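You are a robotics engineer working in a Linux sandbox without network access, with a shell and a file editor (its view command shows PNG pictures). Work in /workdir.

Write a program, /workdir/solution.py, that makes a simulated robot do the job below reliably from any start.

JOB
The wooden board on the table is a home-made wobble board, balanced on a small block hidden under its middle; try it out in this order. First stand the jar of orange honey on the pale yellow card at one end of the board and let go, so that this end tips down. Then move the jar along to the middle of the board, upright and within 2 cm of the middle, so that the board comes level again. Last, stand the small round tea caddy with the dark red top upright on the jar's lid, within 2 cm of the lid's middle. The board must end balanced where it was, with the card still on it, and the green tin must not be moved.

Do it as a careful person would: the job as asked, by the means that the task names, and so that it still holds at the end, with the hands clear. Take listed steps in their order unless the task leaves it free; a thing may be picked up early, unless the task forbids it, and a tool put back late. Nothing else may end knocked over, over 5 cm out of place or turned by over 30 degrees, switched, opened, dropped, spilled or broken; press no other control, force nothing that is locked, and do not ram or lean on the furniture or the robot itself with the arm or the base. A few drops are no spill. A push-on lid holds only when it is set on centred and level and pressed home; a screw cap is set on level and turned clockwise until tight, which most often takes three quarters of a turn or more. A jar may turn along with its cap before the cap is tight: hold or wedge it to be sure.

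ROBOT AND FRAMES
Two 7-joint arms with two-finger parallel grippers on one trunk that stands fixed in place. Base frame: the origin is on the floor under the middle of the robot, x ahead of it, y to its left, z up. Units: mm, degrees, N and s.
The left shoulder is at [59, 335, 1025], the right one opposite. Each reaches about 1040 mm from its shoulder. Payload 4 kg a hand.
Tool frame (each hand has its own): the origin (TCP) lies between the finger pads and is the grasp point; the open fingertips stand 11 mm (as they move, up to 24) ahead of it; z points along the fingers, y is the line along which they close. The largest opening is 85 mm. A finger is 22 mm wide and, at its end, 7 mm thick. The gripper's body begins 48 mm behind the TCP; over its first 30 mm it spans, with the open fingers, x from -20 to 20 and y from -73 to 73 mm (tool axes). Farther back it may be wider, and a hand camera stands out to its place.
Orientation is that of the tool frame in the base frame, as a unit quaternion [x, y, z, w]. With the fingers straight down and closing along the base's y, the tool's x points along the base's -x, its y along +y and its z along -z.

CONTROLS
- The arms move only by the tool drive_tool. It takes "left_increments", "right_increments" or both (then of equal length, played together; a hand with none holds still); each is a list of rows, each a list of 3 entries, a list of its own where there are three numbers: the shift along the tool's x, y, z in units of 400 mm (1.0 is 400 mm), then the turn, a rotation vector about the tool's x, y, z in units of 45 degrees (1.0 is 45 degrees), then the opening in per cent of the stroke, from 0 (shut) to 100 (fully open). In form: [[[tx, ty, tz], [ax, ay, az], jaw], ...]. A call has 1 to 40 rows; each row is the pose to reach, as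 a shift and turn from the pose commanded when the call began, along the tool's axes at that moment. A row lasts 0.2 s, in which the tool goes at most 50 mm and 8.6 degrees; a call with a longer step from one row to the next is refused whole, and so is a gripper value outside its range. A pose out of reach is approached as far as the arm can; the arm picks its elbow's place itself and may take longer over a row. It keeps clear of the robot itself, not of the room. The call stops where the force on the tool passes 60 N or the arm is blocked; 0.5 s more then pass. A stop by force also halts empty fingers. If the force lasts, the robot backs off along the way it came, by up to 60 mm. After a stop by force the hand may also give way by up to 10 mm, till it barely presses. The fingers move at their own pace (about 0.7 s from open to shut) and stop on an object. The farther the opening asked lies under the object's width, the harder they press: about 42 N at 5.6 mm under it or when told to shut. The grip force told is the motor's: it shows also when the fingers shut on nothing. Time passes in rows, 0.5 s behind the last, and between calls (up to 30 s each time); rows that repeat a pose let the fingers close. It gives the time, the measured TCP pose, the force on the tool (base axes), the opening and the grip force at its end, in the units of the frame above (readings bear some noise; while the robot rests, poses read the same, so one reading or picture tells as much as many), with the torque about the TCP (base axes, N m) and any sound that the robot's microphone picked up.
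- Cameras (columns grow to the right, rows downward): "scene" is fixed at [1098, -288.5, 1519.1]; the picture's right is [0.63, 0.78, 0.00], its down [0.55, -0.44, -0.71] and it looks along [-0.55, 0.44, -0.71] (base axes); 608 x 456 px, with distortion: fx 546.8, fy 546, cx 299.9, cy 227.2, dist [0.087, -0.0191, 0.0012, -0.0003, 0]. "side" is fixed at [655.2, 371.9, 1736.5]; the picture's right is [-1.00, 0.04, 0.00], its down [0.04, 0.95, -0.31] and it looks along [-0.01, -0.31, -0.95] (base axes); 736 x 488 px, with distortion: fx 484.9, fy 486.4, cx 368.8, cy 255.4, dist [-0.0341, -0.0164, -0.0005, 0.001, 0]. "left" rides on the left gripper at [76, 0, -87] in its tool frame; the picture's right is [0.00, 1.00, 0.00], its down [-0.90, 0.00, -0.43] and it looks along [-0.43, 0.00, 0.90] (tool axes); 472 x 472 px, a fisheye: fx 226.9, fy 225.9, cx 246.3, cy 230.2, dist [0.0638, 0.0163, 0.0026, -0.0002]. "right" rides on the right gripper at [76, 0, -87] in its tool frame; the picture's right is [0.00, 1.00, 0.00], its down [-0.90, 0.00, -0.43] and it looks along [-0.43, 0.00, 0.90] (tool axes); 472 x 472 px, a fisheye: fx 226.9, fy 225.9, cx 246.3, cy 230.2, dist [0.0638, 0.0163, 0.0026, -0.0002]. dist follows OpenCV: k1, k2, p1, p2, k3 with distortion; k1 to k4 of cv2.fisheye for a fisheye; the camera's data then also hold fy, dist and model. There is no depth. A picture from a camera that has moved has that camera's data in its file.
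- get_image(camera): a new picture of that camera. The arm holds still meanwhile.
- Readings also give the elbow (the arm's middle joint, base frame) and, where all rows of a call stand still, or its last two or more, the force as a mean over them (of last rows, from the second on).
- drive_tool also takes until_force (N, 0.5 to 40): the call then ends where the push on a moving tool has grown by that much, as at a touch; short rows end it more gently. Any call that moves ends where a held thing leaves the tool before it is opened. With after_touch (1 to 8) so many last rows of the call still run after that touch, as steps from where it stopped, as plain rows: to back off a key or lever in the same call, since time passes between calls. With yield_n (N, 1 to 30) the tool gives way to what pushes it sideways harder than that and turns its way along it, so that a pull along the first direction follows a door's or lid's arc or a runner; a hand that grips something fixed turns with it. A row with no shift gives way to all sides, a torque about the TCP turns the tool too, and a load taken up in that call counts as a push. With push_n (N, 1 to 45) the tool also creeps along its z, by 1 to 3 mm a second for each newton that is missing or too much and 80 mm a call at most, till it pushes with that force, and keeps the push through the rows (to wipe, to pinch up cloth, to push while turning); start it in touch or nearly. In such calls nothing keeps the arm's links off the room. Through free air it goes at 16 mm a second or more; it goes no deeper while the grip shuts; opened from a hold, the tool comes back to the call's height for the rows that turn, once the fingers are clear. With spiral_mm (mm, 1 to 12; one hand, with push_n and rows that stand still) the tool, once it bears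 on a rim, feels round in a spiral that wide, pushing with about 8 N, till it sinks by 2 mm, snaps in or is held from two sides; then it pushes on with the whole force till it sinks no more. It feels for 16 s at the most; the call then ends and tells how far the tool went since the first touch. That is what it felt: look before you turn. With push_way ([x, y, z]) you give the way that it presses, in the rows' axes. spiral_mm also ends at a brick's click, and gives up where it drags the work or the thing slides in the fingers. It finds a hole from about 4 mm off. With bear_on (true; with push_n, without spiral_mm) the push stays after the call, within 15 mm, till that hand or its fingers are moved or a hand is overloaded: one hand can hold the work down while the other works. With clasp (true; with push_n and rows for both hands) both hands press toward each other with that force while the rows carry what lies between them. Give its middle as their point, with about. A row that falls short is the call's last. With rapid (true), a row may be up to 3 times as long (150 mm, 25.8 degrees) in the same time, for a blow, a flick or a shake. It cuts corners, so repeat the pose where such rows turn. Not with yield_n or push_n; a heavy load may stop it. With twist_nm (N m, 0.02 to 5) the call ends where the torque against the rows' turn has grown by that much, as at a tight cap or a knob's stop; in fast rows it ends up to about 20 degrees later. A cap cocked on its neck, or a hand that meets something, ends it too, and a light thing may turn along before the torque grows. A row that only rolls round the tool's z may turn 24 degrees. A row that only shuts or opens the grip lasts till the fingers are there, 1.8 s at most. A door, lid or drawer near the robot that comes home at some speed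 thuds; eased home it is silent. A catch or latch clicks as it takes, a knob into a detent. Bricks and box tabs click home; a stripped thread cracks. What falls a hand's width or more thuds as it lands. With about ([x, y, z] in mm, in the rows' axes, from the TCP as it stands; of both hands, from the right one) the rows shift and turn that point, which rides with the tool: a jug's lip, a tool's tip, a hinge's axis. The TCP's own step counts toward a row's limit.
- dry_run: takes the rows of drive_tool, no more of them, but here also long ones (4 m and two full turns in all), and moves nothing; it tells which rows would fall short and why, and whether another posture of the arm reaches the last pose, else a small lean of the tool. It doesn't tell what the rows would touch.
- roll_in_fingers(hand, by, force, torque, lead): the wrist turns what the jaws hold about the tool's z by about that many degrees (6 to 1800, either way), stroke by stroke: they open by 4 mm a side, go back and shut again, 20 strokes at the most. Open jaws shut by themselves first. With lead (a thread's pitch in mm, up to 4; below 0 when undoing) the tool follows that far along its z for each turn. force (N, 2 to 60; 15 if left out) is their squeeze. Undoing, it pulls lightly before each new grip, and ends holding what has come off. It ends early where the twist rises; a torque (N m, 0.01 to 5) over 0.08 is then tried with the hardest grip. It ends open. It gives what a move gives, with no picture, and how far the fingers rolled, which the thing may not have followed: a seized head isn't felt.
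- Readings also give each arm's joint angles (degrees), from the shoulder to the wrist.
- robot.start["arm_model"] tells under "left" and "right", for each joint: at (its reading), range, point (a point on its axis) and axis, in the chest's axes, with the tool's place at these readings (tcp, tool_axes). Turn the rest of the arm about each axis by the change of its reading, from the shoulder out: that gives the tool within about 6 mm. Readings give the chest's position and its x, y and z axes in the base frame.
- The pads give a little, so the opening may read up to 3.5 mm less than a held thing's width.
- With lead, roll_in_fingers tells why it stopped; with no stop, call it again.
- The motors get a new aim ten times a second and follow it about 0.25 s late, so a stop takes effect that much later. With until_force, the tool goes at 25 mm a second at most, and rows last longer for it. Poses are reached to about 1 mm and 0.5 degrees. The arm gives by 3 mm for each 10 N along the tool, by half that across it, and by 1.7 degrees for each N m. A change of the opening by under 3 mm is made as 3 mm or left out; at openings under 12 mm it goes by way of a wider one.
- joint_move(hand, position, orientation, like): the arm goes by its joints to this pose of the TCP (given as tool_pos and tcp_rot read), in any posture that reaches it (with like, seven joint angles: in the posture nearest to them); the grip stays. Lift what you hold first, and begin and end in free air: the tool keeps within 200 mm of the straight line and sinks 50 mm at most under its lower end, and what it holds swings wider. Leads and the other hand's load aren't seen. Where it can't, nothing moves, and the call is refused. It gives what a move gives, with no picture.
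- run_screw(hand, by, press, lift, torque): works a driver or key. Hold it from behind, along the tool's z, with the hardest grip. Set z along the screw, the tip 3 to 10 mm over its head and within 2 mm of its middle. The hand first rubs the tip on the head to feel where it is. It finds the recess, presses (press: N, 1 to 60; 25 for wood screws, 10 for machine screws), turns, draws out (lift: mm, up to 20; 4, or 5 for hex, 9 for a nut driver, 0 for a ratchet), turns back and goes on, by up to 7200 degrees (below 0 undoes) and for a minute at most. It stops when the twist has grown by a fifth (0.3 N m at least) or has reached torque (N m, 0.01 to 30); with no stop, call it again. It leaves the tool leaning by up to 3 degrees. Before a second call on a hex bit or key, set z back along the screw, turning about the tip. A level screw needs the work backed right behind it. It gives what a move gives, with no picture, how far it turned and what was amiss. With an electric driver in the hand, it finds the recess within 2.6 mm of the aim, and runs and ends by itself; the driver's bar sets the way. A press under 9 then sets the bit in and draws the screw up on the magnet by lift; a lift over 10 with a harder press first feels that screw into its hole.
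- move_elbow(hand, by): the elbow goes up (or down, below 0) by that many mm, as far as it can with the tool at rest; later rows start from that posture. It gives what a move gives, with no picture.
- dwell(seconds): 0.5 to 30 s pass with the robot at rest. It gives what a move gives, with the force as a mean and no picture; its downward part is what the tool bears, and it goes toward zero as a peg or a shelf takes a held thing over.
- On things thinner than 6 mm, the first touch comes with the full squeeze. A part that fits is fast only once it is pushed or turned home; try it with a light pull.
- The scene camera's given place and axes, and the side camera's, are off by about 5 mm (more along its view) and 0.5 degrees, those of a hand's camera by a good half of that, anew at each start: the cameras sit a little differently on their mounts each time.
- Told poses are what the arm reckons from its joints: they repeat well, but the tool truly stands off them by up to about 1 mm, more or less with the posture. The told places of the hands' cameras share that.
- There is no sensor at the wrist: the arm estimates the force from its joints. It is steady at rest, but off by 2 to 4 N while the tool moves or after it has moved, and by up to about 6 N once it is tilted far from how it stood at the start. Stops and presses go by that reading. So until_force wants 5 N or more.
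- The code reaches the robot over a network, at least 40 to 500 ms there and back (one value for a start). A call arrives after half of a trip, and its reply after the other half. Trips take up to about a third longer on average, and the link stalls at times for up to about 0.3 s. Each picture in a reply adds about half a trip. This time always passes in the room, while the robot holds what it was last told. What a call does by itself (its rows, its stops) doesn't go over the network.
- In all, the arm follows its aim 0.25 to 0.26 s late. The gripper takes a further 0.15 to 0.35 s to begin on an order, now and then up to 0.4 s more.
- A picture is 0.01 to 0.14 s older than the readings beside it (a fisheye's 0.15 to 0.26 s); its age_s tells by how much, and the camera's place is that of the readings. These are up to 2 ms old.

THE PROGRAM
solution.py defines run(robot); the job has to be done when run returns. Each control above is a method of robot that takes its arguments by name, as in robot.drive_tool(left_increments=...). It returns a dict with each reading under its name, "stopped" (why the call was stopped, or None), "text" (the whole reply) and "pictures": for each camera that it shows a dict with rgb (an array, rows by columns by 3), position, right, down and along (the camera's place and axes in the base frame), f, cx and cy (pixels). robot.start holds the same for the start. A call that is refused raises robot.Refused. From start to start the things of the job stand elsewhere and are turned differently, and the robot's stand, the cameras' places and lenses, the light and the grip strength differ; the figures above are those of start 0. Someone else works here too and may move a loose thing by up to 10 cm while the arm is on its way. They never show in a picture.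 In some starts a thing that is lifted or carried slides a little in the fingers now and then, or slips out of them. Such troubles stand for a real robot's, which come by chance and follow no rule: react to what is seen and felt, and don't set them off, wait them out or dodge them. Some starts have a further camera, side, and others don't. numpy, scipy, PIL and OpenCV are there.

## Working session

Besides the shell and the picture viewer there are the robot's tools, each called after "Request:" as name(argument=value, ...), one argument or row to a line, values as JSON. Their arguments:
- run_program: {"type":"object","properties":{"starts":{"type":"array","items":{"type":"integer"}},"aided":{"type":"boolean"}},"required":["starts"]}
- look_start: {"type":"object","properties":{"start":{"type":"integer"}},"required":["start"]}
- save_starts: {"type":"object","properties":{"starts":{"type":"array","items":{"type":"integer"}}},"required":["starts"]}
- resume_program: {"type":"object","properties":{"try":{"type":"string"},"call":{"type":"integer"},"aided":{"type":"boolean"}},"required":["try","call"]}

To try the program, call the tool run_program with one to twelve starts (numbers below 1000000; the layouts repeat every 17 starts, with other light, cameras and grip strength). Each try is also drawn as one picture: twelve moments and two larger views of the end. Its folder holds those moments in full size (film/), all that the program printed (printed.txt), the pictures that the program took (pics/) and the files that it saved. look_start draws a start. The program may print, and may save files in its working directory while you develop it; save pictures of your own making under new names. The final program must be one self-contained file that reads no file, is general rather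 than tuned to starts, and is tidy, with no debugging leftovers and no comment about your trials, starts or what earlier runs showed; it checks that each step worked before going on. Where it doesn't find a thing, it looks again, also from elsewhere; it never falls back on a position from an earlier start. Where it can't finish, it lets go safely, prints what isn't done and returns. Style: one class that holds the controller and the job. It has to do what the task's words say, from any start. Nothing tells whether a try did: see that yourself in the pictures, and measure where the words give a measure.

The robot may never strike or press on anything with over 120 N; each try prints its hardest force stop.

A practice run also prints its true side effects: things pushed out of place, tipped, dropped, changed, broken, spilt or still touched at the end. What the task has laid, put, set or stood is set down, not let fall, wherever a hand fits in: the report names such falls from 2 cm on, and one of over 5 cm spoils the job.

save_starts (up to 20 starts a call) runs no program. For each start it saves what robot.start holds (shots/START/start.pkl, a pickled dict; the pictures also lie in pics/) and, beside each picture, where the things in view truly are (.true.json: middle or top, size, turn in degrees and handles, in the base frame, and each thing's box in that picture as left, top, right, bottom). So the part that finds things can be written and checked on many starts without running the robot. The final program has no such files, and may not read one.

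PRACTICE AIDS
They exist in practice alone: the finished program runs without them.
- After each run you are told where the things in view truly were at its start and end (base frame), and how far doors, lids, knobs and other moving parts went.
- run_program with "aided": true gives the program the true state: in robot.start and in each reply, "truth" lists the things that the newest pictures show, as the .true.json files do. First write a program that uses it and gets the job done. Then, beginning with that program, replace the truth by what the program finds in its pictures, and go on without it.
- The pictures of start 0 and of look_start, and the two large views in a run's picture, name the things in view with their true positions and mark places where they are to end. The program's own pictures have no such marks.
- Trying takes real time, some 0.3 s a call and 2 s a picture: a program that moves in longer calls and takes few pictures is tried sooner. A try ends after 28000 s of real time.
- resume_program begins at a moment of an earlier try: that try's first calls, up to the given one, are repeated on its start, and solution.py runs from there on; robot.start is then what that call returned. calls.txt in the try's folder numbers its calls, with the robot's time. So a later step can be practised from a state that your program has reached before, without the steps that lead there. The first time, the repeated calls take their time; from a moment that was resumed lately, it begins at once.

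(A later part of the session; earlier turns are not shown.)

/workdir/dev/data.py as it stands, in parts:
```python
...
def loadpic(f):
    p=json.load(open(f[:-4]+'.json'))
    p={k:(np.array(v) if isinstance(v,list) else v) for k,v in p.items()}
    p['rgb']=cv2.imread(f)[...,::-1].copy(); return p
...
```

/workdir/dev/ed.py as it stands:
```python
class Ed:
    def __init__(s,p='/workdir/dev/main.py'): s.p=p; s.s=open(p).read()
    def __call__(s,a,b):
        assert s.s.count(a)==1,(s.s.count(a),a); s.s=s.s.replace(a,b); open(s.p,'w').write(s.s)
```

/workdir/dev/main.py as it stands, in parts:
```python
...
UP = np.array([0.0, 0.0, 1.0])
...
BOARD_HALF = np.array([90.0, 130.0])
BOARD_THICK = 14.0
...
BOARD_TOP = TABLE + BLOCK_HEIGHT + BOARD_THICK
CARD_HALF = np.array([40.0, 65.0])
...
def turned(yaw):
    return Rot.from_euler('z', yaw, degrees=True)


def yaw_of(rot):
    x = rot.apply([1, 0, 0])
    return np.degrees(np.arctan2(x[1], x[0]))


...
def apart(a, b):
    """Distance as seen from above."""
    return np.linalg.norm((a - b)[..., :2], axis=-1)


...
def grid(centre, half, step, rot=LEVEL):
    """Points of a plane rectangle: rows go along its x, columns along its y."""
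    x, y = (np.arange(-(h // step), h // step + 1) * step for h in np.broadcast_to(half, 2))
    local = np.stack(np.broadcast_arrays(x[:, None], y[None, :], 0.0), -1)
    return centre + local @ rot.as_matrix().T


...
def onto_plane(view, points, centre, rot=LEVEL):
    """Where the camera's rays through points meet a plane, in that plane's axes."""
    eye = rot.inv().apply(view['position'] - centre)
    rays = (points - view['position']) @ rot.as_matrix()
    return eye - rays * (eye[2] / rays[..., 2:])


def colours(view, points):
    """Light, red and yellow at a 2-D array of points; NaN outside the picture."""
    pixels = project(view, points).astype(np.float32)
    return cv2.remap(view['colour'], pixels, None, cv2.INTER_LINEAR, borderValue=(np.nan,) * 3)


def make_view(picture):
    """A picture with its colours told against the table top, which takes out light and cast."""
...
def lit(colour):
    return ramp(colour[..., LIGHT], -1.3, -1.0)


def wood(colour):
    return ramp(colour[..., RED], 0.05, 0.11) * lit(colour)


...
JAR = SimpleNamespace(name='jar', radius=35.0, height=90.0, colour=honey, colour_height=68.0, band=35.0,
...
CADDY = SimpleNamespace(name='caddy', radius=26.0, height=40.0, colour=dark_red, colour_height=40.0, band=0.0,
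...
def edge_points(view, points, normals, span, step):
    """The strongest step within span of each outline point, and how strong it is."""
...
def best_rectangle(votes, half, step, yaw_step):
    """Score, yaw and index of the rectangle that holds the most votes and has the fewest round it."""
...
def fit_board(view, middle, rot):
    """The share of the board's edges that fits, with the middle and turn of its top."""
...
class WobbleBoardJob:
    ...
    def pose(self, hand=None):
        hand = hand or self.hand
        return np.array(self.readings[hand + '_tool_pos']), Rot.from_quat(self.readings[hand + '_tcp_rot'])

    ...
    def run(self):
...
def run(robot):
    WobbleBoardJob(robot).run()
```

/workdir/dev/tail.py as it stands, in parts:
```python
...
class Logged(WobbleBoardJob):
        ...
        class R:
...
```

```bash
cd /workdir; python - <<'E'
import sys; sys.path.insert(0,'/workdir/dev')
from ed import Ed
rep=Ed()
s=rep.s
a=s.index('def fit_board'); b=s.index('def best_ring')
rep(s[a:b],'''def fit_board(view, middle, rot):
    """The share of the board's rounded edges that fits, with the middle and turn of its top."""
    outward = np.repeat([[1, 0, 0], [0, 1, 0], [-1, 0, 0], [0, -1, 0]], 30, 0)
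    sideways = np.cross(UP, outward) * np.tile(np.linspace(-0.9, 0.9, 30), 4)[:, None]
    outline = (outward + sideways) * [*BOARD_HALF, 0]
    sunk = 0.4 * BOARD_THICK * UP

    def misfit(pose, rim, use):
        turn = Rot.from_rotvec(pose[3:], degrees=True)
        off = np.sum((onto_plane(view, rim, pose[:3] - turn.apply(sunk), turn) - outline) * outward, 1)
        return np.r_[off[use], 0.5 * (pose[2] - BOARD_TOP), 0.1 * pose[3:5]]

    for span in (25.0, 12.0, 6.0, 4.0):
        rim, strength = edge_points(view, middle + rot.apply(outline - sunk), rot.apply(outward), span, wood_step)
        use = strength > 0.05
        if use.sum() < 30:
            return 0.0, middle, rot
        fit = least_squares(misfit, np.r_[middle, rot.as_rotvec(degrees=True)], args=(rim, use),
                            loss='cauchy', f_scale=span / 4)
        middle, rot = fit.x[:3], Rot.from_rotvec(fit.x[3:], degrees=True)
    return np.sum(np.abs(fit.fun[:-3]) < 1.5) / len(outline), middle, rot


def find_card(view, middle, rot, standing):
    """Middle and turn of the card in the board's axes, or None; standing holds things with their tops."""
    points = grid(middle, BOARD_HALF - 4, 2.0, rot)
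    colour = colours(view, points)
    votes = (1 - 2 * wood(colour)) * lit(colour)
    rays = view['position'] - points
    for thing, top in standing:
        for centre in top - np.linspace(0, thing.height, 10)[:, None] * rot.apply(UP):
            crossing = points + rays * (centre[2] - points[..., 2:]) / rays[..., 2:]
            votes[apart(crossing, centre) < thing.radius + 3] = 0
    score, yaw, peak = best_rectangle(votes, CARD_HALF, 2.0, 3)
    return (rot.inv().apply(points[peak] - middle), turned(yaw)) if score > 0.2 else None


''')
E
cat > dev/e7.py <<'E'
import sys,time,glob; sys.path.insert(0,'dev')
import numpy as np, data
from main import *
np.set_printoptions(precision=0,suppress=True,linewidth=160,sign=' ')
for d in sorted(sum([glob.glob(f'runs/{k}_*') for k in sys.argv[1:]],[])):
    print(d[9:].ljust(9),end='')
    for l in data.run(d):
        if l['tag']=='view_board':
            h=l['cam']; v=make_view(data.loadpic(l['file'])); R=Rot.from_quat(l['st'][h+'_tcp_rot']); v['position']+=R.apply(l['off']); T=l['truth']
            rot=Rot.from_rotvec([6.6*(T['board']['tilt']>3),0,0],degrees=True); top=np.array(T['board']['centre'])+rot.apply([0,0,7])
            q,m,r=fit_board(v,top,rot)
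            st=[(t,np.array(T[t.name]['centre'])+r.apply(UP)*t.height/2) for t in(JAR,CADDY) if apart(np.array(T[t.name]['centre']),m)<200]
            c=find_card(v,m,r,st)
            print('None' if c is None else '%2.0f/%2.0f'%(apart(m+r.apply(c[0]),np.array(T['card']['centre'])),abs((yaw_of(c[1])-T['card']['yaw']+90)%180-90)),end='  ')
    print()
E
python dev/e7.py 008 009 010
```

```text
start1    1/ 0   2/ 0   3/ 3   2/ 3  
start3    1/ 1   2/ 1   4/ 2   4/ 2   3/ 1  
start11   0/ 1   3/ 2   2/ 1   3/ 1   1/ 1  
start12   3/ 1   1/ 2   2/ 2   3/ 2  
start2    2/ 0   2/ 0   1/ 0   2/ 0  
start5    2/ 1   4/ 1   1/ 1   4/ 2  
start6    3/ 0   4/ 0   2/ 0   2/ 0  
start7    2/ 1   4/ 0   3/ 3   3/ 3  
start8    0/ 2   2/ 2   0/ 1   1/ 1  
start9    1/ 0   4/ 2   2/ 1   2/ 1  
start17   0/ 1   5/ 1   4/ 1   2/ 2  
start21   3/ 1   3/ 2   0/ 1   5/ 5  
start27   3/ 0   3/ 0   2/ 0   3/ 0  
start30   1/ 1   2/ 1   1/ 1   4/ 1  
start31   3/ 1   3/ 1   1/ 2   4/ 1  
start32   1/ 1   1/ 2   2/ 2   2/ 1   1/ 1  
start33   1/ 1   1/ 1   1/ 1   1/ 1  
start36   1/ 0   1/ 0   1/ 0   2/ 0  
start40   2/ 0   2/ 0   2/ 0   2/ 0  
start41   2/ 1   4/ 0   2/ 3   2/ 3  
start43   1/ 0   2/ 1   1/ 1   4/ 1  
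start45   1/ 1   5/ 2   1/ 1   1/ 1  
```

```bash
cd /workdir; cat dev/main.py | sed -n 1,420p
```

```text
"""Tries out a wobble board with a jar of honey, then stands a tea caddy on the jar.

The hands work leaning forward with their cameras on top, which then look straight down on
what the fingers take. Things are carried low, so that a slip does no harm, and each step
is checked in a new picture before the next one begins. Units: mm, degrees, N.
"""
from itertools import product
from types import SimpleNamespace

import cv2
import numpy as np
from scipy.optimize import least_squares
from scipy.spatial.transform import Rotation as Rot

UP = np.array([0.0, 0.0, 1.0])
LEVEL = Rot.identity()
LIGHT, RED, YELLOW = range(3)

TABLE = 750.0
BOARD_HALF = np.array([90.0, 130.0])
BOARD_THICK = 14.0
BLOCK_HALF = 12.0
BLOCK_HEIGHT = 14.0
BOARD_TOP = TABLE + BLOCK_HEIGHT + BOARD_THICK
CARD_HALF = np.array([40.0, 65.0])

HANDS = {'left': 1, 'right': -1}
STROKE = 85.0
WRIST_BEHIND = 310.0
WRIST_RANGE = (340.0, 700.0)
HAND_HULL = np.array([*product((-11, 11), (-50, 50), (15, -10)), *product((-14, 14), (-62, 62), (-30,)),
                      *product((-20, 20), (-73, -35, 0, 35, 73), (-48, -78)),
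                      *product((-68,), (-30, 0, 30), (-82, -130)), *product((-50,), (-45, 0, 45), (-175, -220))])
LOOKOUTS = ((620.0, 340.0), (720.0, 180.0), (680.0, 500.0))
TRAVEL_HEIGHT = TABLE + 210.0
CLEARANCE = 8.0
ATTEMPTS = 20


# ---------------------------------------------------------------- geometry

def turned(yaw):
    return Rot.from_euler('z', yaw, degrees=True)


def yaw_of(rot):
    x = rot.apply([1, 0, 0])
    return np.degrees(np.arctan2(x[1], x[0]))


def lean_of(rot):
    """The part of a turn that takes a thing off the vertical."""
    return rot * turned(-yaw_of(rot))


def hand_frame(heading, tilt):
    """Fingers down and tilted toward the heading, with the camera on top."""
    return Rot.from_euler('xyz', [180, -tilt, heading], degrees=True)


def at_height(point, z):
    return np.array([point[0], point[1], z])


def apart(a, b):
    """Distance as seen from above."""
    return np.linalg.norm((a - b)[..., :2], axis=-1)


def line(start, end, step):
    """Points at most a step apart that lead from start to end."""
    count = max(1, int(np.ceil(np.linalg.norm(end - start) / step)))
    return np.linspace(start, end, count + 1)[1:]


def grid(centre, half, step, rot=LEVEL):
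    """Points of a plane rectangle: rows go along its x, columns along its y."""
    x, y = (np.arange(-(h // step), h // step + 1) * step for h in np.broadcast_to(half, 2))
    local = np.stack(np.broadcast_arrays(x[:, None], y[None, :], 0.0), -1)
    return centre + local @ rot.as_matrix().T


def work_area(height):
    return grid(np.array([830.0, 0.0, height]), (380, 720), 4.0)


# ---------------------------------------------------------------- pictures

def camera_axes(picture):
    return Rot.from_matrix(np.c_[picture['right'], picture['down'], picture['along']])


def project(view, points):
    """Pixels at which a camera sees base-frame points."""
    d = points - view['position']
    x, y, z = d @ view['right'], d @ view['down'], d @ view['along']
    k = view['dist']
    if view['model'] == 'fisheye':
        r = np.hypot(x, y) + 1e-9
        t = np.arctan2(r, z)
        scale = t * np.polyval([k[3], k[2], k[1], k[0], 1], t * t) / r
        u, v = x * scale, y * scale
    else:
        x, y = x / np.maximum(z, 1), y / np.maximum(z, 1)
        r2 = np.minimum(x * x + y * y, 1.5)
        scale = np.polyval([k[4], k[1], k[0], 1], r2)
        u = x * scale + 2 * k[2] * x * y + k[3] * (r2 + 2 * x * x)
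        v = y * scale + 2 * k[3] * x * y + k[2] * (r2 + 2 * y * y)
    return np.stack([view['cx'] + view['f'] * u, view['cy'] + view['fy'] * v], -1)


def onto_plane(view, points, centre, rot=LEVEL):
    """Where the camera's rays through points meet a plane, in that plane's axes."""
    eye = rot.inv().apply(view['position'] - centre)
    rays = (points - view['position']) @ rot.as_matrix()
    return eye - rays * (eye[2] / rays[..., 2:])


def colours(view, points):
    """Light, red and yellow at a 2-D array of points; NaN outside the picture."""
    pixels = project(view, points).astype(np.float32)
    return cv2.remap(view['colour'], pixels, None, cv2.INTER_LINEAR, borderValue=(np.nan,) * 3)


def make_view(picture):
    """A picture with its colours told against the table top, which takes out light and cast."""
    view = {key: np.array(picture[key], float) for key in ('position', 'right', 'down', 'along')}
    view.update(f=picture['f'], fy=picture.get('fy', picture['f']), cx=picture['cx'], cy=picture['cy'],
                dist=picture.get('dist', np.zeros(5)), model=picture.get('model'))
    log = np.log(cv2.GaussianBlur(picture['rgb'].astype(np.float32), (0, 0), 0.7) + 10)
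    view['colour'] = np.dstack([log.mean(2), log[..., 0] - log[..., 1], log[..., 1] - log[..., 2]])
    table = work_area(TABLE)[15::4, ::4]
    rays = table - view['position']
    seen = colours(view, table)[rays @ view['along'] > 0.6 * np.linalg.norm(rays, axis=-1)]
    seen = seen[np.isfinite(seen[:, LIGHT])]
    if len(seen):
        view['colour'] -= np.median(seen[seen[:, LIGHT] > np.percentile(seen[:, LIGHT], 75) - 0.5], 0)
    return view


def ramp(value, low, high):
    """0 under low and where nothing is seen, 1 over high."""
    return np.nan_to_num(np.clip((value - low) / (high - low), 0, 1))


def lit(colour):
    return ramp(colour[..., LIGHT], -1.3, -1.0)


def wood(colour):
    return ramp(colour[..., RED], 0.05, 0.11) * lit(colour)


def honey(colour):
    return ramp(colour[..., YELLOW], 0.45, 0.7) * ramp(colour[..., RED], 0.08, 0.16)


def dark_red(colour):
    return ramp(colour[..., RED], 0.28, 0.4) * ramp(-colour[..., YELLOW], -0.25, -0.1)


def green(colour):
    return ramp(-colour[..., RED], 0.25, 0.4) * ramp(colour[..., YELLOW], 0.1, 0.3)


def any_step(inner, outer):
    return np.linalg.norm((inner - outer) * [1, 2, 1.5], axis=-1)


def red_step(inner, outer):
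    return (inner - outer)[..., RED]


def wood_step(inner, outer):
    return red_step(inner, outer) * lit(inner) * lit(outer)


# colour shows at colour_height on a band of radius band (0: on the top); disc is the radius of
# the round mark on the top and rim its kind of edge; depth is how far under the top it is gripped.
JAR = SimpleNamespace(name='jar', radius=35.0, height=90.0, colour=honey, colour_height=68.0, band=35.0,
                      disc=31.7, contrast=(1, 2, 1.5), rim=any_step, depth=29.0)
CADDY = SimpleNamespace(name='caddy', radius=26.0, height=40.0, colour=dark_red, colour_height=40.0, band=0.0,
                        disc=21.5, contrast=(0, 1, 0), rim=red_step, depth=12.0)
TIN = SimpleNamespace(name='tin', radius=37.0, height=110.0, colour=green, colour_height=30.0, band=37.0)


def finger_offset(view, position, rot, opening):
    """How far a hand camera truly stands off its told place (tool axes), from the open fingertips."""
    half = opening / 2 + 0.7
    run = np.linspace(0, 1, 8)[:, None]
    tip = [9, half, 11] + run * [-18, 0, 0]
    lower = [-11, half, 9] + run * [0, 0, -20]
    upper = [11, half + 7, 8] + run * [0, 0, -14]
    outward = np.repeat([[0, 0, 1.5], [-1.5, 0, 0], [0, 1, 0]], len(run), 0)
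    points, outward = (np.r_[a, a * [1, -1, 1]] for a in (np.r_[tip, lower, upper], outward))
    best = np.zeros(3)
    for step in (1.0, 0.25):
        shifts = best + step * (np.indices((17,) * 3).reshape(3, -1).T - 8)
        free, dark = (colours(view, position + (points + side * outward - shifts[:, None]) @ rot.as_matrix().T)
                      for side in (1, -1))
        score = np.nan_to_num(np.tanh(free - dark)[..., LIGHT]).mean(1) - 0.0004 * np.sum(shifts ** 2, 1)
        best = shifts[score.argmax()]
    return best if score.max() > 0.2 else np.zeros(3)


def edge_points(view, points, normals, span, step):
    """The strongest step within span of each outline point, and how strong it is."""
    offsets = np.linspace(-span, span, 41)
    across = points[:, None] + offsets[:, None] * normals[:, None]
    pixel = np.linalg.norm(points.mean(0) - view['position']) / view['f']
    inner, outer = (colours(view, across + side * pixel * normals[:, None]) for side in (-1, 1))
    strength = np.nan_to_num(step(inner, outer)) * (1 - 0.4 * (offsets / span) ** 2)
    best = np.arange(len(points)), strength.argmax(1)
    return across[best], strength[best]


def best_rectangle(votes, half, step, yaw_step):
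    """Score, yaw and index of the rectangle that holds the most votes and has the fewest round it."""
    reach = int((np.hypot(*half) + 20) / step)
    x, y = (np.indices((2 * reach + 1,) * 2) - reach) * step
    best = (-np.inf,)
    for yaw in np.arange(-90, 90, yaw_step):
        c, s = np.cos(np.radians(yaw)), np.sin(np.radians(yaw))
        out = np.maximum(np.abs(c * x + s * y) - half[0], np.abs(c * y - s * x) - half[1])
        kernel = np.where(out < 0, 1.0, -1.0 * (out < 12)) / np.sum(out < 0)
        score = cv2.filter2D(votes, -1, kernel, borderType=cv2.BORDER_CONSTANT)
        peak = np.unravel_index(score.argmax(), score.shape)
        best = max(best, (score[peak], yaw, peak))
    return best


def spot_board(views):
    """Rough middle and turn of the board's top, or None."""
    points = work_area(BOARD_TOP)
    seen = [colours(view, points) for view in views]
    votes = sum(map(wood, seen)) / np.maximum(sum(map(lit, seen)), 1)
    score, yaw, peak = best_rectangle(votes, BOARD_HALF, 4.0, 6)
    return (points[peak], turned(yaw)) if score > 0.3 else None


def spot_thing(views, thing):
    """Rough middle of a thing's top, from its colour, or None."""
    points = work_area(TABLE + thing.colour_height)
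    votes = 0
    for view in views:
        toward = (view['position'] - points) * [1, 1, 0]
        toward /= np.linalg.norm(toward, axis=-1, keepdims=True) + 1e-6
        found = cv2.GaussianBlur(thing.colour(colours(view, points + 0.8 * thing.band * toward)), (0, 0), 3)
        votes = votes + np.minimum(found, 0.3) + 0.3 * found
    peak = np.unravel_index(votes.argmax(), votes.shape)
    return at_height(points[peak], TABLE + thing.height) if votes[peak] > 0.15 else None


def fit_board(view, middle, rot):
    """The share of the board's rounded edges that fits, with the middle and turn of its top."""
    outward = np.repeat([[1, 0, 0], [0, 1, 0], [-1, 0, 0], [0, -1, 0]], 30, 0)
    sideways = np.cross(UP, outward) * np.tile(np.linspace(-0.9, 0.9, 30), 4)[:, None]
    outline = (outward + sideways) * [*BOARD_HALF, 0]
    sunk = 0.4 * BOARD_THICK * UP

    def misfit(pose, rim, use):
        turn = Rot.from_rotvec(pose[3:], degrees=True)
        off = np.sum((onto_plane(view, rim, pose[:3] - turn.apply(sunk), turn) - outline) * outward, 1)
        return np.r_[off[use], 0.5 * (pose[2] - BOARD_TOP), 0.1 * pose[3:5]]

    for span in (25.0, 12.0, 6.0, 4.0):
        rim, strength = edge_points(view, middle + rot.apply(outline - sunk), rot.apply(outward), span, wood_step)
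        use = strength > 0.05
        if use.sum() < 30:
            return 0.0, middle, rot
        fit = least_squares(misfit, np.r_[middle, rot.as_rotvec(degrees=True)], args=(rim, use),
                            loss='cauchy', f_scale=span / 4)
        middle, rot = fit.x[:3], Rot.from_rotvec(fit.x[3:], degrees=True)
    return np.sum(np.abs(fit.fun[:-3]) < 1.5) / len(outline), middle, rot


def find_card(view, middle, rot, standing):
    """Middle and turn of the card in the board's axes, or None; standing holds things with their tops."""
    points = grid(middle, BOARD_HALF - 4, 2.0, rot)
    colour = colours(view, points)
    votes = (1 - 2 * wood(colour)) * lit(colour)
    rays = view['position'] - points
    for thing, top in standing:
        for centre in top - np.linspace(0, thing.height, 10)[:, None] * rot.apply(UP):
            crossing = points + rays * (centre[2] - points[..., 2:]) / rays[..., 2:]
            votes[apart(crossing, centre) < thing.radius + 3] = 0
    score, yaw, peak = best_rectangle(votes, CARD_HALF, 2.0, 3)
    return (rot.inv().apply(points[peak] - middle), turned(yaw)) if score > 0.2 else None


def best_ring(view, thing, centre, reach, heights, allowed):
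    """Score and middle of the best outline of a thing's round top near centre, at one of the heights."""
    radius = thing.disc
    points = grid(centre, reach + 1.5 * radius, 1.0)
    image = cv2.GaussianBlur(colours(view, points) * np.float32(thing.contrast), (0, 0), 1.0)
    gx, gy = np.nan_to_num(np.gradient(image, axis=(0, 1)))
    power = (gx * gx + gy * gy).sum(-1) + 0.02 ** 2
    cos2, sin2 = (gx * gx - gy * gy).sum(-1) / power, (2 * gx * gy).sum(-1) / power
    eye, best = view['position'], (0.0, centre)
    for height in heights:
        scale = (eye[2] - height) / (eye[2] - centre[2])
        half = int(radius / scale) + 4
        x, y = np.indices((2 * half + 1,) * 2) - half
        ring = np.exp(-0.5 * (np.hypot(x, y) - radius / scale) ** 2)
        score = sum(cv2.filter2D(part, -1, ring * wave(2 * np.arctan2(y, x)) / ring.sum(),
                                 borderType=cv2.BORDER_CONSTANT) for part, wave in ((cos2, np.cos), (sin2, np.sin)))
        places = eye + (points - eye) * scale
        score *= (apart(places, centre) < reach) & allowed(places)
        peak = np.unravel_index(score.argmax(), score.shape)
        if score[peak] > best[0]:
            best = score[peak], places[peak]
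    return best


def fit_disc(view, centre, thing, rot):
    """The share of the rim that fits and the middle of a thing's top; a rim with the side under it in view is left out."""
    angles = np.linspace(0, 2 * np.pi, 72, endpoint=False)
    normals = rot.apply(np.c_[np.cos(angles), np.sin(angles), 0 * angles])
    if thing.disc > thing.radius - 4:
        normals = normals[normals @ (view['position'] - centre) < thing.disc + 5]
    for span in (4.0, 2.5, 2.0):
        rim, strength = edge_points(view, centre + thing.disc * normals, normals, span, thing.rim)
        rim = rim[strength > 0.06]
        if len(rim) < 12:
            return 0.0, centre
        fit = least_squares(lambda c: np.linalg.norm(onto_plane(view, rim, c, rot), axis=1) - thing.disc,
                            centre, loss='cauchy', f_scale=0.7)
        centre = fit.x
    return np.sum(np.abs(fit.fun) < 1.2) / len(normals), centre


# ---------------------------------------------------------------- the robot and its job

class WobbleBoardJob:
    def __init__(self, robot):
        self.robot = robot
        self.readings = robot.start
        self.cameras = list(robot.start['pictures'])
        self.jaw = dict.fromkeys(HANDS, STROKE)
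        self.camera_offset = dict.fromkeys(HANDS, np.zeros(3))
        self.shoulder, self.mount = {}, {}
        for hand in HANDS:
            joint = robot.start['arm_model'][hand]['point'][1]
            self.shoulder[hand] = robot.start['chest position'] + joint @ np.array(robot.start['chest axes'])
            (position, rot), picture = self.pose(hand), robot.start['pictures'][hand]
            self.mount[hand] = rot.inv().apply(picture['position'] - position), rot.inv() * camera_axes(picture)
        self.hand = 'right'
        self.hold = None
        self.searches = 0
        self.board = self.board_home = self.card = None
        self.tops = {}
        self.tipped = False
        self.lever = 34.0
        self.balance = np.zeros(3)

    # ---- moving

    def pose(self, hand=None):
        hand = hand or self.hand
        return np.array(self.readings[hand + '_tool_pos']), Rot.from_quat(self.readings[hand + '_tcp_rot'])

    def opening(self):
        return self.readings[self.hand + '_gripper_width']

    def drive(self, steps, **options):
        rows = [[(shift / 400).tolist(), (turn / 45).tolist(), 100 * self.jaw[self.hand] / STROKE]
                for shift, turn in steps]
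        self.readings = self.robot.drive_tool(**{self.hand + '_increments': rows}, **options)

    def set_jaw(self, opening):
        self.jaw[self.hand] = opening
        self.drive([(np.zeros(3), np.zeros(3))] * 2)

    def drive_to(self, position, rot, step, **options):
        """Goes in a straight line and tells how far from the goal the tool has ended."""
        here, axes = self.pose()
        shift, turn = axes.inv().apply(position - here), (axes.inv() * rot).as_rotvec(degrees=True)
        count = int(np.clip(np.ceil(max(np.linalg.norm(shift) / step, np.linalg.norm(turn) / 7.5)), 1, 40))
        self.drive([(shift * k / count, turn * k / count) for k in range(1, count + 1)], **options)
        return np.linalg.norm(self.pose()[0] - position)

    def move(self, position, rot, step=40.0):
        if self.drive_to(position, rot, step) > 10 or self.readings['stopped']:
            raise RuntimeError(f'the {self.hand} hand fell short: {self.readings["stopped"] or "out of reach"}')

    def feel_down(self, position, rot, step, slack):
        """Goes gently to a pose and tells whether it met something; a stop farther off than slack is tried twice."""
        left = np.inf
        for _ in range(5):
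            before, left = left, self.drive_to(position, rot, step, until_force=6.5)
            if left < slack or left > before - 2:
                break
        return bool(self.readings['stopped']) or left > 3

    def rise(self):
        position, rot = self.pose()
        if position[2] < TRAVEL_HEIGHT - 10:
            self.move(at_height(position, TRAVEL_HEIGHT), rot)

    def travel(self, position, rot):
        """Goes to a pose at or above travel height, over everything on the table."""
        here, axes = self.pose()
        if np.linalg.norm(position - here) > 5 or (axes.inv() * rot).magnitude() > 0.05:
            self.rise()
            self.move(position, rot)

    def go_to_lookout(self, index=0):
        x, y = LOOKOUTS[index]
        self.travel(np.array([x, y * HANDS[self.hand], TRAVEL_HEIGHT + 40]), hand_frame(0, 28))

    def use(self, hand):
        """Changes hands, with the other one out of the way."""
        if hand != self.hand:
            self.go_to_lookout()
            self.hand = hand

    def heading(self, hand, point):
        way = point - self.shoulder[hand]
        return np.degrees(np.arctan2(way[1], way[0]))
```

```bash
cd /workdir; cat dev/main.py | sed -n 420,900p; cat dev/tail.py; cat dev/mk.sh; cat dev/ed.py
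```

```text
    def turn_cameras_up(self):
        """Rolls each hand half round, the way its last joint has room for, and calibrates its camera."""
        for self.hand in HANDS:
            arm = self.robot.start['arm_model'][self.hand]
            way = -np.sign(arm['at'][6] * np.dot(arm['axis'][6], arm['tool_axes'][2]))
            self.rise()
            position, rot = self.pose()
            self.move(position, rot * turned(90 * way))
            self.go_to_lookout()
            view = self.look()
            self.camera_offset[self.hand] = finger_offset(view, *view['tool'], self.opening())

    # ---- seeing

    def look(self, camera=None):
        camera = camera or self.hand
        view = make_view(self.robot.get_image(camera=camera)['pictures'][camera])
        if camera in HANDS:
            place, axes = self.mount[camera]
            rot = camera_axes(view) * axes.inv()
            view['tool'] = view['position'] - rot.apply(place), rot
            view['position'] += rot.apply(self.camera_offset[camera])
        return view

    def search(self, what, spot):
        """What spot finds in all cameras' views, from one pair of lookouts after another."""
        for _ in LOOKOUTS:
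            index = self.searches % len(LOOKOUTS)
            for self.hand in sorted(HANDS, key=lambda hand: hand != self.hand):
                self.go_to_lookout(index)
            views = [self.look(camera) for camera in self.cameras]
            for self.hand in HANDS:
                self.go_to_lookout()
            for thing in (JAR, CADDY, TIN):
                if thing.name not in self.tops and (top := spot_thing(views, thing)) is not None:
                    self.tops[thing.name] = top
            if (found := spot(views)) is not None:
                return found
            self.searches += 1
        raise RuntimeError(f'the {what} is not to be seen')

    def on_board(self, point):
        """A point in the board's axes, from the middle of its top."""
        middle, rot = self.board
        return (point - middle) @ rot.as_matrix()

    def level_board(self):
        """Middle and turn that the board's top has when it lies level."""
        middle, rot = self.board
        return at_height(middle - BOARD_THICK * rot.apply(UP), BOARD_TOP), turned(yaw_of(rot))

    def tipped_board(self, end):
        """Middle and turn of the board's top with one end (+1 or -1 along its y) down on the table."""
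        middle, rot = self.level_board()
        tip = Rot.from_rotvec([-end * np.arcsin(BLOCK_HEIGHT / (BOARD_HALF[1] - BLOCK_HALF)), 0, 0])
        pivot = np.array([0, end * BLOCK_HALF, -BOARD_THICK])
        return middle + rot.apply(pivot - tip.apply(pivot)), rot * tip

    def support(self, thing, top):
        """Height and lean that a thing's top has if it stands about there: on the jar, the board or the table."""
        middle, rot = self.board
        normal = rot.apply(UP)
        foot = top - thing.height * normal
        if np.any(np.abs(self.on_board(foot)[:2]) > BOARD_HALF):
            return TABLE + thing.height, LEVEL
        height = BOARD_TOP - np.dot((foot - middle)[:2], normal[:2]) + thing.height * normal[2]
        if thing is CADDY and top[2] > height + JAR.height / 2:
            height += JAR.height
        return height, (lean_of(rot) if normal[2] < np.cos(np.radians(3)) else LEVEL)

    def find_top(self, view, thing, near, reach, heights, lean=None):
        """Middle of a thing's round top, or None."""
        def allowed(places):
            red = cv2.blur(dark_red(colours(view, places)), (25, 25))
            tin = self.tops.get(TIN.name)
            return ((red > 0.3) == (thing is CADDY)) & (tin is None or apart(places, tin) > 45)

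        score, top = best_ring(view, thing, near, reach, heights, allowed)
        share, top = fit_disc(view, top, thing, self.support(thing, top)[1] if lean is None else lean)
        return top if score + share > (1.35 if reach > 30 else 1.05) else None

    def find_standing(self, view, thing, near, reach):
        """Middle of the top of a thing that stands near a place, or None."""
        floors = [TABLE, BOARD_TOP - CLEARANCE, BOARD_TOP] + [BOARD_TOP + JAR.height] * (thing is CADDY)
        floors = [floor for floor in floors if floor + thing.height < view['position'][2] - 50]
        top = self.find_top(view, thing, at_height(near, floors[0] + thing.height), reach, np.add(floors, thing.height))
        if top is not None:
            height, eye = self.support(thing, top)[0], view['position']
            if abs(top[2] - height) < 0.08 * (eye[2] - height):
                top = eye + (top - eye) * (eye[2] - height) / (eye[2] - top[2])
            self.tops[thing.name] = top
        return top

    def view_board(self):
        """Looks down on the board and measures how it lies; gives the view."""
        for attempt in range(3):
            if self.board is None or attempt:
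                self.searches += attempt > 0
                self.board = self.search('board', spot_board)
                self.use(min(HANDS, key=lambda hand: apart(self.shoulder[hand], self.board[0])))
            middle = self.board[0]
            heading = self.heading(self.hand, middle)
            self.travel(at_height(middle - turned(heading).apply([90, 0, 0]), TRAVEL_HEIGHT + 10),
                        hand_frame(heading, 28))
            view = self.look()
            guesses = self.level_board(), self.tipped_board(1), self.tipped_board(-1)
            share, middle, rot = max((fit_board(view, *guess) for guess in guesses), key=lambda fit: fit[0])
            if share > 0.5:
                self.board = middle, rot
                return view
        raise RuntimeError('the edges of the board are not to be made out')

    # ---- planning

    def gaps(self, points, but):
        """How far points are from the board, the table and the things but one."""
        local = self.on_board(points)
        outside = np.linalg.norm(np.maximum(np.abs(local[..., :2]) - BOARD_HALF, 0), axis=-1)
        gap = np.minimum(np.maximum(outside, 3 * local[..., 2]), 3 * (points[..., 2] - TABLE))
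        for thing in (JAR, CADDY, TIN):
            if thing is not but and thing.name in self.tops:
                top = self.tops[thing.name]
                gap = np.minimum(gap, np.maximum(apart(points, top) - thing.radius, points[..., 2] - top[2]))
        return gap

    def awkwardness(self, thing, hand, rot, tools):
        """How far the tool at these places is out of reach or too near to other things."""
        wrist = np.linalg.norm(tools - WRIST_BEHIND * rot.apply(UP) - self.shoulder[hand], axis=-1)
        strain = np.max(np.abs(wrist - np.clip(wrist, *WRIST_RANGE)))
        crowding = np.clip(20 - self.gaps(tools[:, None] + rot.apply(HAND_HULL), thing), 0, None)
        return 3 * strain + np.max(np.sum(crowding ** 2, 1)) / 20

    def choose_grip(self, thing, foot):
        """Hand and hand frame that suit both taking the thing and standing it at foot."""
        ends = [self.tops[thing.name] - thing.depth * UP, foot + (thing.height - thing.depth) * UP]
        tools = np.array(ends + [at_height(end, TRAVEL_HEIGHT) for end in ends])
        choices = []
        for hand, swing, tilt in product(HANDS, range(-60, 61, 10), (30, 36, 42, 48)):
            rot = hand_frame(np.mean([self.heading(hand, end) for end in ends]) + swing, tilt)
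            effort = 0.1 * abs(swing) + 0.5 * tilt + 0.1 * apart(ends[0], self.shoulder[hand])
            effort += 8 * (hand != self.hand)
            choices.append((self.awkwardness(thing, hand, rot, tools) + effort, hand, rot))
        return min(choices, key=lambda choice: choice[0])[1:]

    def choose_gate(self, thing, start, goal):
        """The place beside the board to which a thing is carried low, to be lifted there."""
        middle, rot = self.level_board()
        if np.all(np.abs(self.on_board(start)[:2]) < BOARD_HALF + thing.radius + 12):
            return start
        corners = [[1, 1], [-1, 1], [-1, -1], [1, -1], [1, 1]] * (BOARD_HALF + thing.radius + 14)
        rim = np.concatenate([line(a, b, 15) for a, b in zip(corners, corners[1:])])
        angles = np.radians(np.arange(0, 360, 20))
        body = np.c_[thing.radius * np.cos(angles), thing.radius * np.sin(angles), 0 * angles]

        def cost(gate):
            low = line(start, gate, 15)
            high = line(at_height(gate, goal[2]), goal, 15)
            feet = np.r_[low + CLEARANCE * UP, high + 2 * CLEARANCE * UP]
            rub = np.clip(12 - self.gaps(feet[:, None] + body, thing).min(), 0, None)
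            tools = feet + (thing.height - thing.depth) * UP
            return (apart(start, gate) + 3 * apart(gate, goal) + 100 * rub
                    + 10 * self.awkwardness(thing, self.hand, self.hold.frame, tools))

        return min([start, *(at_height(middle + rot.apply([*point, 0]), TABLE) for point in rim)], key=cost)

    def card_spot(self):
        """The place on the card (board axes) that is nearest its middle and tips that end, not the side."""
        middle, rot = self.card
        spots = grid(np.zeros(3), BOARD_HALF - JAR.radius - 3, 1.0).reshape(-1, 3)
        lever = spots[:, 1] * np.copysign(1, middle[1])
        spots = spots[(lever >= self.lever) & (np.abs(spots[:, 0]) <= 0.6 * lever)]
        return spots[np.argmin(np.sum((rot.inv().apply(spots - middle)[:, :2] / CARD_HALF) ** 2, 1))]

    # ---- handling

    def reach_round(self, thing, foot):
        """Brings the open fingers round a thing that may be moved meanwhile; gives the hand frame and its lean."""
        for _ in range(8):
            if thing.name not in self.tops:
                self.search(thing.name, lambda views: self.tops.get(thing.name))
            hand, frame = self.choose_grip(thing, foot)
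            self.use(hand)
            top = self.tops.pop(thing.name)
            self.travel(at_height(top, TRAVEL_HEIGHT), frame)
            seen = self.find_standing(self.look(), thing, top, 130)
            if seen is None:
                self.searches += 1
                continue
            if apart(seen, top) > 25:
                continue
            lean = self.support(thing, seen)[1]
            rot, axis = lean * frame, lean.apply(UP)
            self.move(seen + 35 * axis, rot)
            top = self.find_standing(self.look(), thing, seen, 60)
            if top is None or apart(top, seen) > 5:
                continue
            grasp = top - thing.depth * axis
            self.feel_down(grasp, rot, 4.0, 4.0)
            if np.linalg.norm(self.pose()[0] - grasp) < 5:
                seen = self.find_standing(self.look(), thing, top, 30)
                if seen is not None and apart(seen, top) < 4:
                    return frame, lean
            self.move(top + 35 * axis, rot, 15.0)
        raise RuntimeError(f'the fingers could not be brought round the {thing.name}')

    def pick(self, thing, foot):
        """Grips a thing in a way that suits standing it at foot; gives the place of its own foot."""
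        frame, lean = self.reach_round(thing, foot)
        top = self.tops[thing.name]
        start = top - thing.height * lean.apply(UP)
        position, rot = self.pose()
        self.hold = SimpleNamespace(thing=thing, frame=frame, lean=lean, top=rot.inv().apply(top - position),
                                    refuge=(start, lean))
        self.set_jaw(2 * thing.radius - 14)
        self.check_hold()
        return start

    def is_gripping(self):
        return self.opening() > self.jaw[self.hand] + 3

    def check_hold(self):
        """Measures where the thing sits in the fingers; gives how far it has slid down in all."""
        hold = self.hold
        if not self.is_gripping():
            raise RuntimeError(f'the {hold.thing.name} is not in the fingers')
        view = self.look()
        position, rot = view['tool']
        expected = position + rot.apply(hold.top)
        top = self.find_top(view, hold.thing, expected, 25, expected[2] - np.arange(-3, 45, 3), hold.lean)
        if top is None:
            raise RuntimeError(f'the {hold.thing.name} sits askew in the fingers')
        hold.top = rot.inv().apply(top - position)
        self.tops[hold.thing.name] = top
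        return hold.thing.depth - (top - position)[2]

    def tool_for(self, foot, lean):
        """The tool's pose that has the held thing stand at foot."""
        rot = lean * self.hold.frame
        return foot + self.hold.thing.height * lean.apply(UP) - rot.apply(self.hold.top), rot

    def held_foot(self):
        position, rot = self.pose()
        return position + rot.apply(self.hold.top) - self.hold.thing.height * self.hold.lean.apply(UP)

    def carry_to(self, foot, step=40.0, may_slide=np.inf):
        """Carries the thing upright to foot, making up for a slide in the fingers."""
        for _ in range(3):
            self.move(*self.tool_for(foot, LEVEL), step)
            self.hold.lean = LEVEL
            slid = self.check_hold()
            if slid > may_slide:
                raise RuntimeError(f'the {self.hold.thing.name} has slid in the fingers')
            if self.held_foot()[2] > foot[2] - 3.5:
                return
            step = 4.0
        raise RuntimeError(f'the {self.hold.thing.name} keeps sliding in the fingers')

    def bring_beside_board(self, thing, goal, height):
        """Takes a thing, carries it low to the board's edge and lifts it to a height; gives its foot."""
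        start = self.pick(thing, goal)
        gate = self.choose_gate(thing, start, goal)
        if start[2] > TABLE + CLEARANCE:
            self.carry_to(at_height(start, BOARD_TOP + CLEARANCE), 3.0)
        else:
            self.carry_to(start + CLEARANCE * UP, 4.0, may_slide=12)
        if gate is not start:
            self.hold.refuge = None
            self.carry_to(gate + CLEARANCE * UP, may_slide=12)
            self.hold.refuge = gate, LEVEL
        if self.held_foot()[2] < height - 4:
            self.carry_to(at_height(gate, height), may_slide=12)
        return at_height(gate, height)

    def set_down(self, foot, lean):
        """Lowers the thing till it stands, opens the fingers and draws them off along its axis."""
        thing, axis = self.hold.thing, lean.apply(UP)
        position, rot = self.tool_for(foot - 9 * UP, lean)
        self.hold.lean = lean
        if not self.feel_down(position, rot, 2.0, 12.0):
            raise RuntimeError(f'nothing is felt under the {thing.name}')
        self.tops[thing.name] = foot + thing.height * axis
        self.set_jaw(STROKE)
        self.hold = None
        position, rot = self.pose()
        self.move(position + (thing.depth + 30) * axis, rot, 20.0)

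    def let_go(self):
        """After a mishap: stands what is still held in a safe place, or takes the empty fingers away."""
        if self.hold is not None and self.is_gripping():
            here = self.held_foot()
            foot, lean = self.hold.refuge or (at_height(here, TABLE), LEVEL)
            if apart(here, foot) > 5:
                self.drive_to(*self.tool_for(at_height(foot, here[2] + 3), self.hold.lean), 15.0)
            if self.is_gripping():
                self.set_down(foot, lean)
        if self.hold is not None:
            self.hold = None
            position, rot = self.pose()
            self.drive_to(position + 50 * UP, rot, 15.0)
            self.set_jaw(STROKE)

    # ---- the job

    def stand_jar(self, spot, board):
        """Stands the jar on a spot of the board (board axes), which then lies as given."""
        middle, rot = self.level_board()
        goal = middle + rot.apply(spot)
        start = self.bring_beside_board(JAR, goal, BOARD_TOP + CLEARANCE)
        for foot in line(start, goal + CLEARANCE * UP, 20.0):
            beside = np.any(np.abs(self.on_board(foot)[:2]) > BOARD_HALF)
            self.carry_to(foot, 10.0, may_slide=25 if beside else np.inf)
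        self.set_down(board[0] + board[1].apply(spot), lean_of(board[1]))

    def stand_caddy(self):
        lid = self.tops[JAR.name]
        self.bring_beside_board(CADDY, lid, lid[2] + 2 * CLEARANCE)
        self.carry_to(lid + 2 * CLEARANCE * UP)
        self.set_down(lid, LEVEL)

    def next_step(self):
        """Inspects the board and gives what is still to do as words and an action, or None."""
        view = self.view_board()
        middle, rot = self.board
        slope = np.degrees(rot.inv().apply(UP)[:2])
        level = np.linalg.norm(slope) < 2.5
        if self.board_home is None:
            self.board_home = self.level_board()
        caddy = self.find_standing(view, CADDY, middle, 200)
        if caddy is not None and caddy[2] > BOARD_TOP + JAR.height:
            if level and apart(caddy, self.tops[JAR.name]) < 10:
                return None
            return 'the caddy is not in the middle of the lid', self.stand_caddy
        lid = self.find_standing(view, JAR, middle, 200)
        jar = np.full(2, np.inf) if lid is None else self.on_board(lid)[:2]
        if not self.tipped:
            if self.card is None or np.any(np.abs(jar) > BOARD_HALF):
                self.card = find_card(view, middle, rot)
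            if self.card is None:
                raise RuntimeError('the card is not to be seen on the board')
            spot = self.card_spot()
            end = np.sign(spot[1])
            on_spot = np.linalg.norm(jar - spot[:2]) < 12
            self.tipped = on_spot and -end * slope[1] > 4
            if not self.tipped:
                self.lever = min(self.lever + 10 * on_spot, 80)
                return ('the jar has not tipped the board from the card',
                        lambda: self.stand_jar(self.card_spot(), self.tipped_board(end)))
        centred = np.linalg.norm(jar - self.balance[:2]) < 8
        if centred and level:
            return 'the caddy is not on the jar', self.stand_caddy
        if centred:
            self.balance[:2] = 10 * slope / np.linalg.norm(slope)
        return ('the jar does not balance the board in its middle',
                lambda: self.stand_jar(self.balance, self.level_board()))

    def work(self):
        """Does step after step, each again if it went wrong; gives what is left undone, or None."""
        undone = 'nothing has been moved'
        for attempt in range(ATTEMPTS + 1):
            try:
                step = self.next_step()
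                if step is None:
                    return None
                undone, action = step
                if attempt < ATTEMPTS:
                    action()
            except (RuntimeError, self.robot.Refused) as trouble:
                print(f'Trouble: {trouble}.')
                self.let_go()
        return undone

    def run(self):
        try:
            self.turn_cameras_up()
            undone = self.work()
            self.go_to_lookout()
        except (RuntimeError, self.robot.Refused) as trouble:
            undone = trouble
        print(f'Not done: {undone}.' if undone else 'Done.')


def run(robot):
    WobbleBoardJob(robot).run()


# ---- practice only
import json as _json, traceback as _tb
np.set_printoptions(precision=1, suppress=True, linewidth=200)
class Logged(WobbleBoardJob):
    out = None; T = {}; pics = []
    def say(s, *a):
        if s.out is None: Logged.out = open('out.txt', 'w')
        print('%6.1f' % s.readings['clock'], *a, file=s.out, flush=True)
    def note(s, r):
        for o in r.get('truth') or []:
            k = [k for k in ('jar', 'card', 'board', 'caddy', 'tin') if k in o['name']]
            if k: s.T[k[0]] = o
    def true_top(s, name):
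        o = s.T.get(name)
        return None if o is None else np.array(o['centre']) + UP * o['size'][2] / 2
    def drive(s, steps, **o):
        super().drive(steps, **o); s.note(s.readings); h = s.hand
        who = [f.name for f in _tb.extract_stack()[:-1] if f.name not in ('drive_to', 'drive', 'move')][-1]
        s.say(h[0], who, s.pose()[0], 'w', s.opening(), s.readings[h + '_grip_force'], 'F', s.readings[h + '_force'], (s.readings['stopped'] or '')[:24])
    def look(s, camera=None):
        get = s.robot.get_image
        class R:
            def __getattr__(_, k): return getattr(real, k)
            def get_image(_, **k):
                r = get(**k); s.note(r); return r
        real = s.robot; s.robot = R()
        try: v = super().look(camera)
        finally: s.robot = real
        s.pics.append(dict(cam=camera or s.hand, tag=_tb.extract_stack()[-2].name, truth=dict(s.T), off=s.camera_offset.get(camera or s.hand, np.zeros(3)).tolist(), st={k: x for k, x in s.readings.items() if k.startswith(('left', 'right'))}))
        _json.dump(s.pics, open('log.json', 'w')); return v
    def find_top(s, view, thing, *a):
        top = super().find_top(view, thing, *a); t = s.true_top(thing.name)
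        if top is not None or (t is not None and apart(t, a[0]) < a[1]):
            s.say('    see#%d' % len(s.pics), thing.name, top, '' if top is None or t is None else 'err %s tilt %s' % (top - t, s.T[thing.name]['tilt']), 'true %s' % t if top is None else '')
        return top
    def check_hold(s):
        slid = super().check_hold()
        if slid > 3.5: s.say('    SLID %.1f' % slid)
        return slid
    def view_board(s):
        v = super().view_board(); t = s.T.get('board')
        s.say('BOARD', s.board[0], s.board[1].as_rotvec(degrees=True), t and (t['centre'], t['yaw'], t['tilt'])); return v
    def next_step(s):
        r = super().next_step(); s.say('NEXT', r and r[0], {k: (o['centre'], o['tilt']) for k, o in s.T.items() if k in ('jar', 'caddy', 'card')}); return r
    def choose_grip(s, *a):
        h, r = super().choose_grip(*a); s.say('    grip', h, r.as_euler('xyz', degrees=True)[1:]); return h, r
    def let_go(s):
        import sys; s.say('TROUBLE', sys.exc_info()[1]); super().let_go()
def run(robot):
    Logged(robot).run()
#!/bin/bash
cd /workdir; if [ "$1" = dev ]; then cat dev/main.py dev/tail.py > solution.py; else cp dev/main.py solution.py; fi; python -m py_compile solution.py && echo ok; rm -rf __pycache__
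class Ed:
    def __init__(s,p='/workdir/dev/main.py'): s.p=p; s.s=open(p).read()
    def __call__(s,a,b):
        assert s.s.count(a)==1,(s.s.count(a),a); s.s=s.s.replace(a,b); open(s.p,'w').write(s.s)
```

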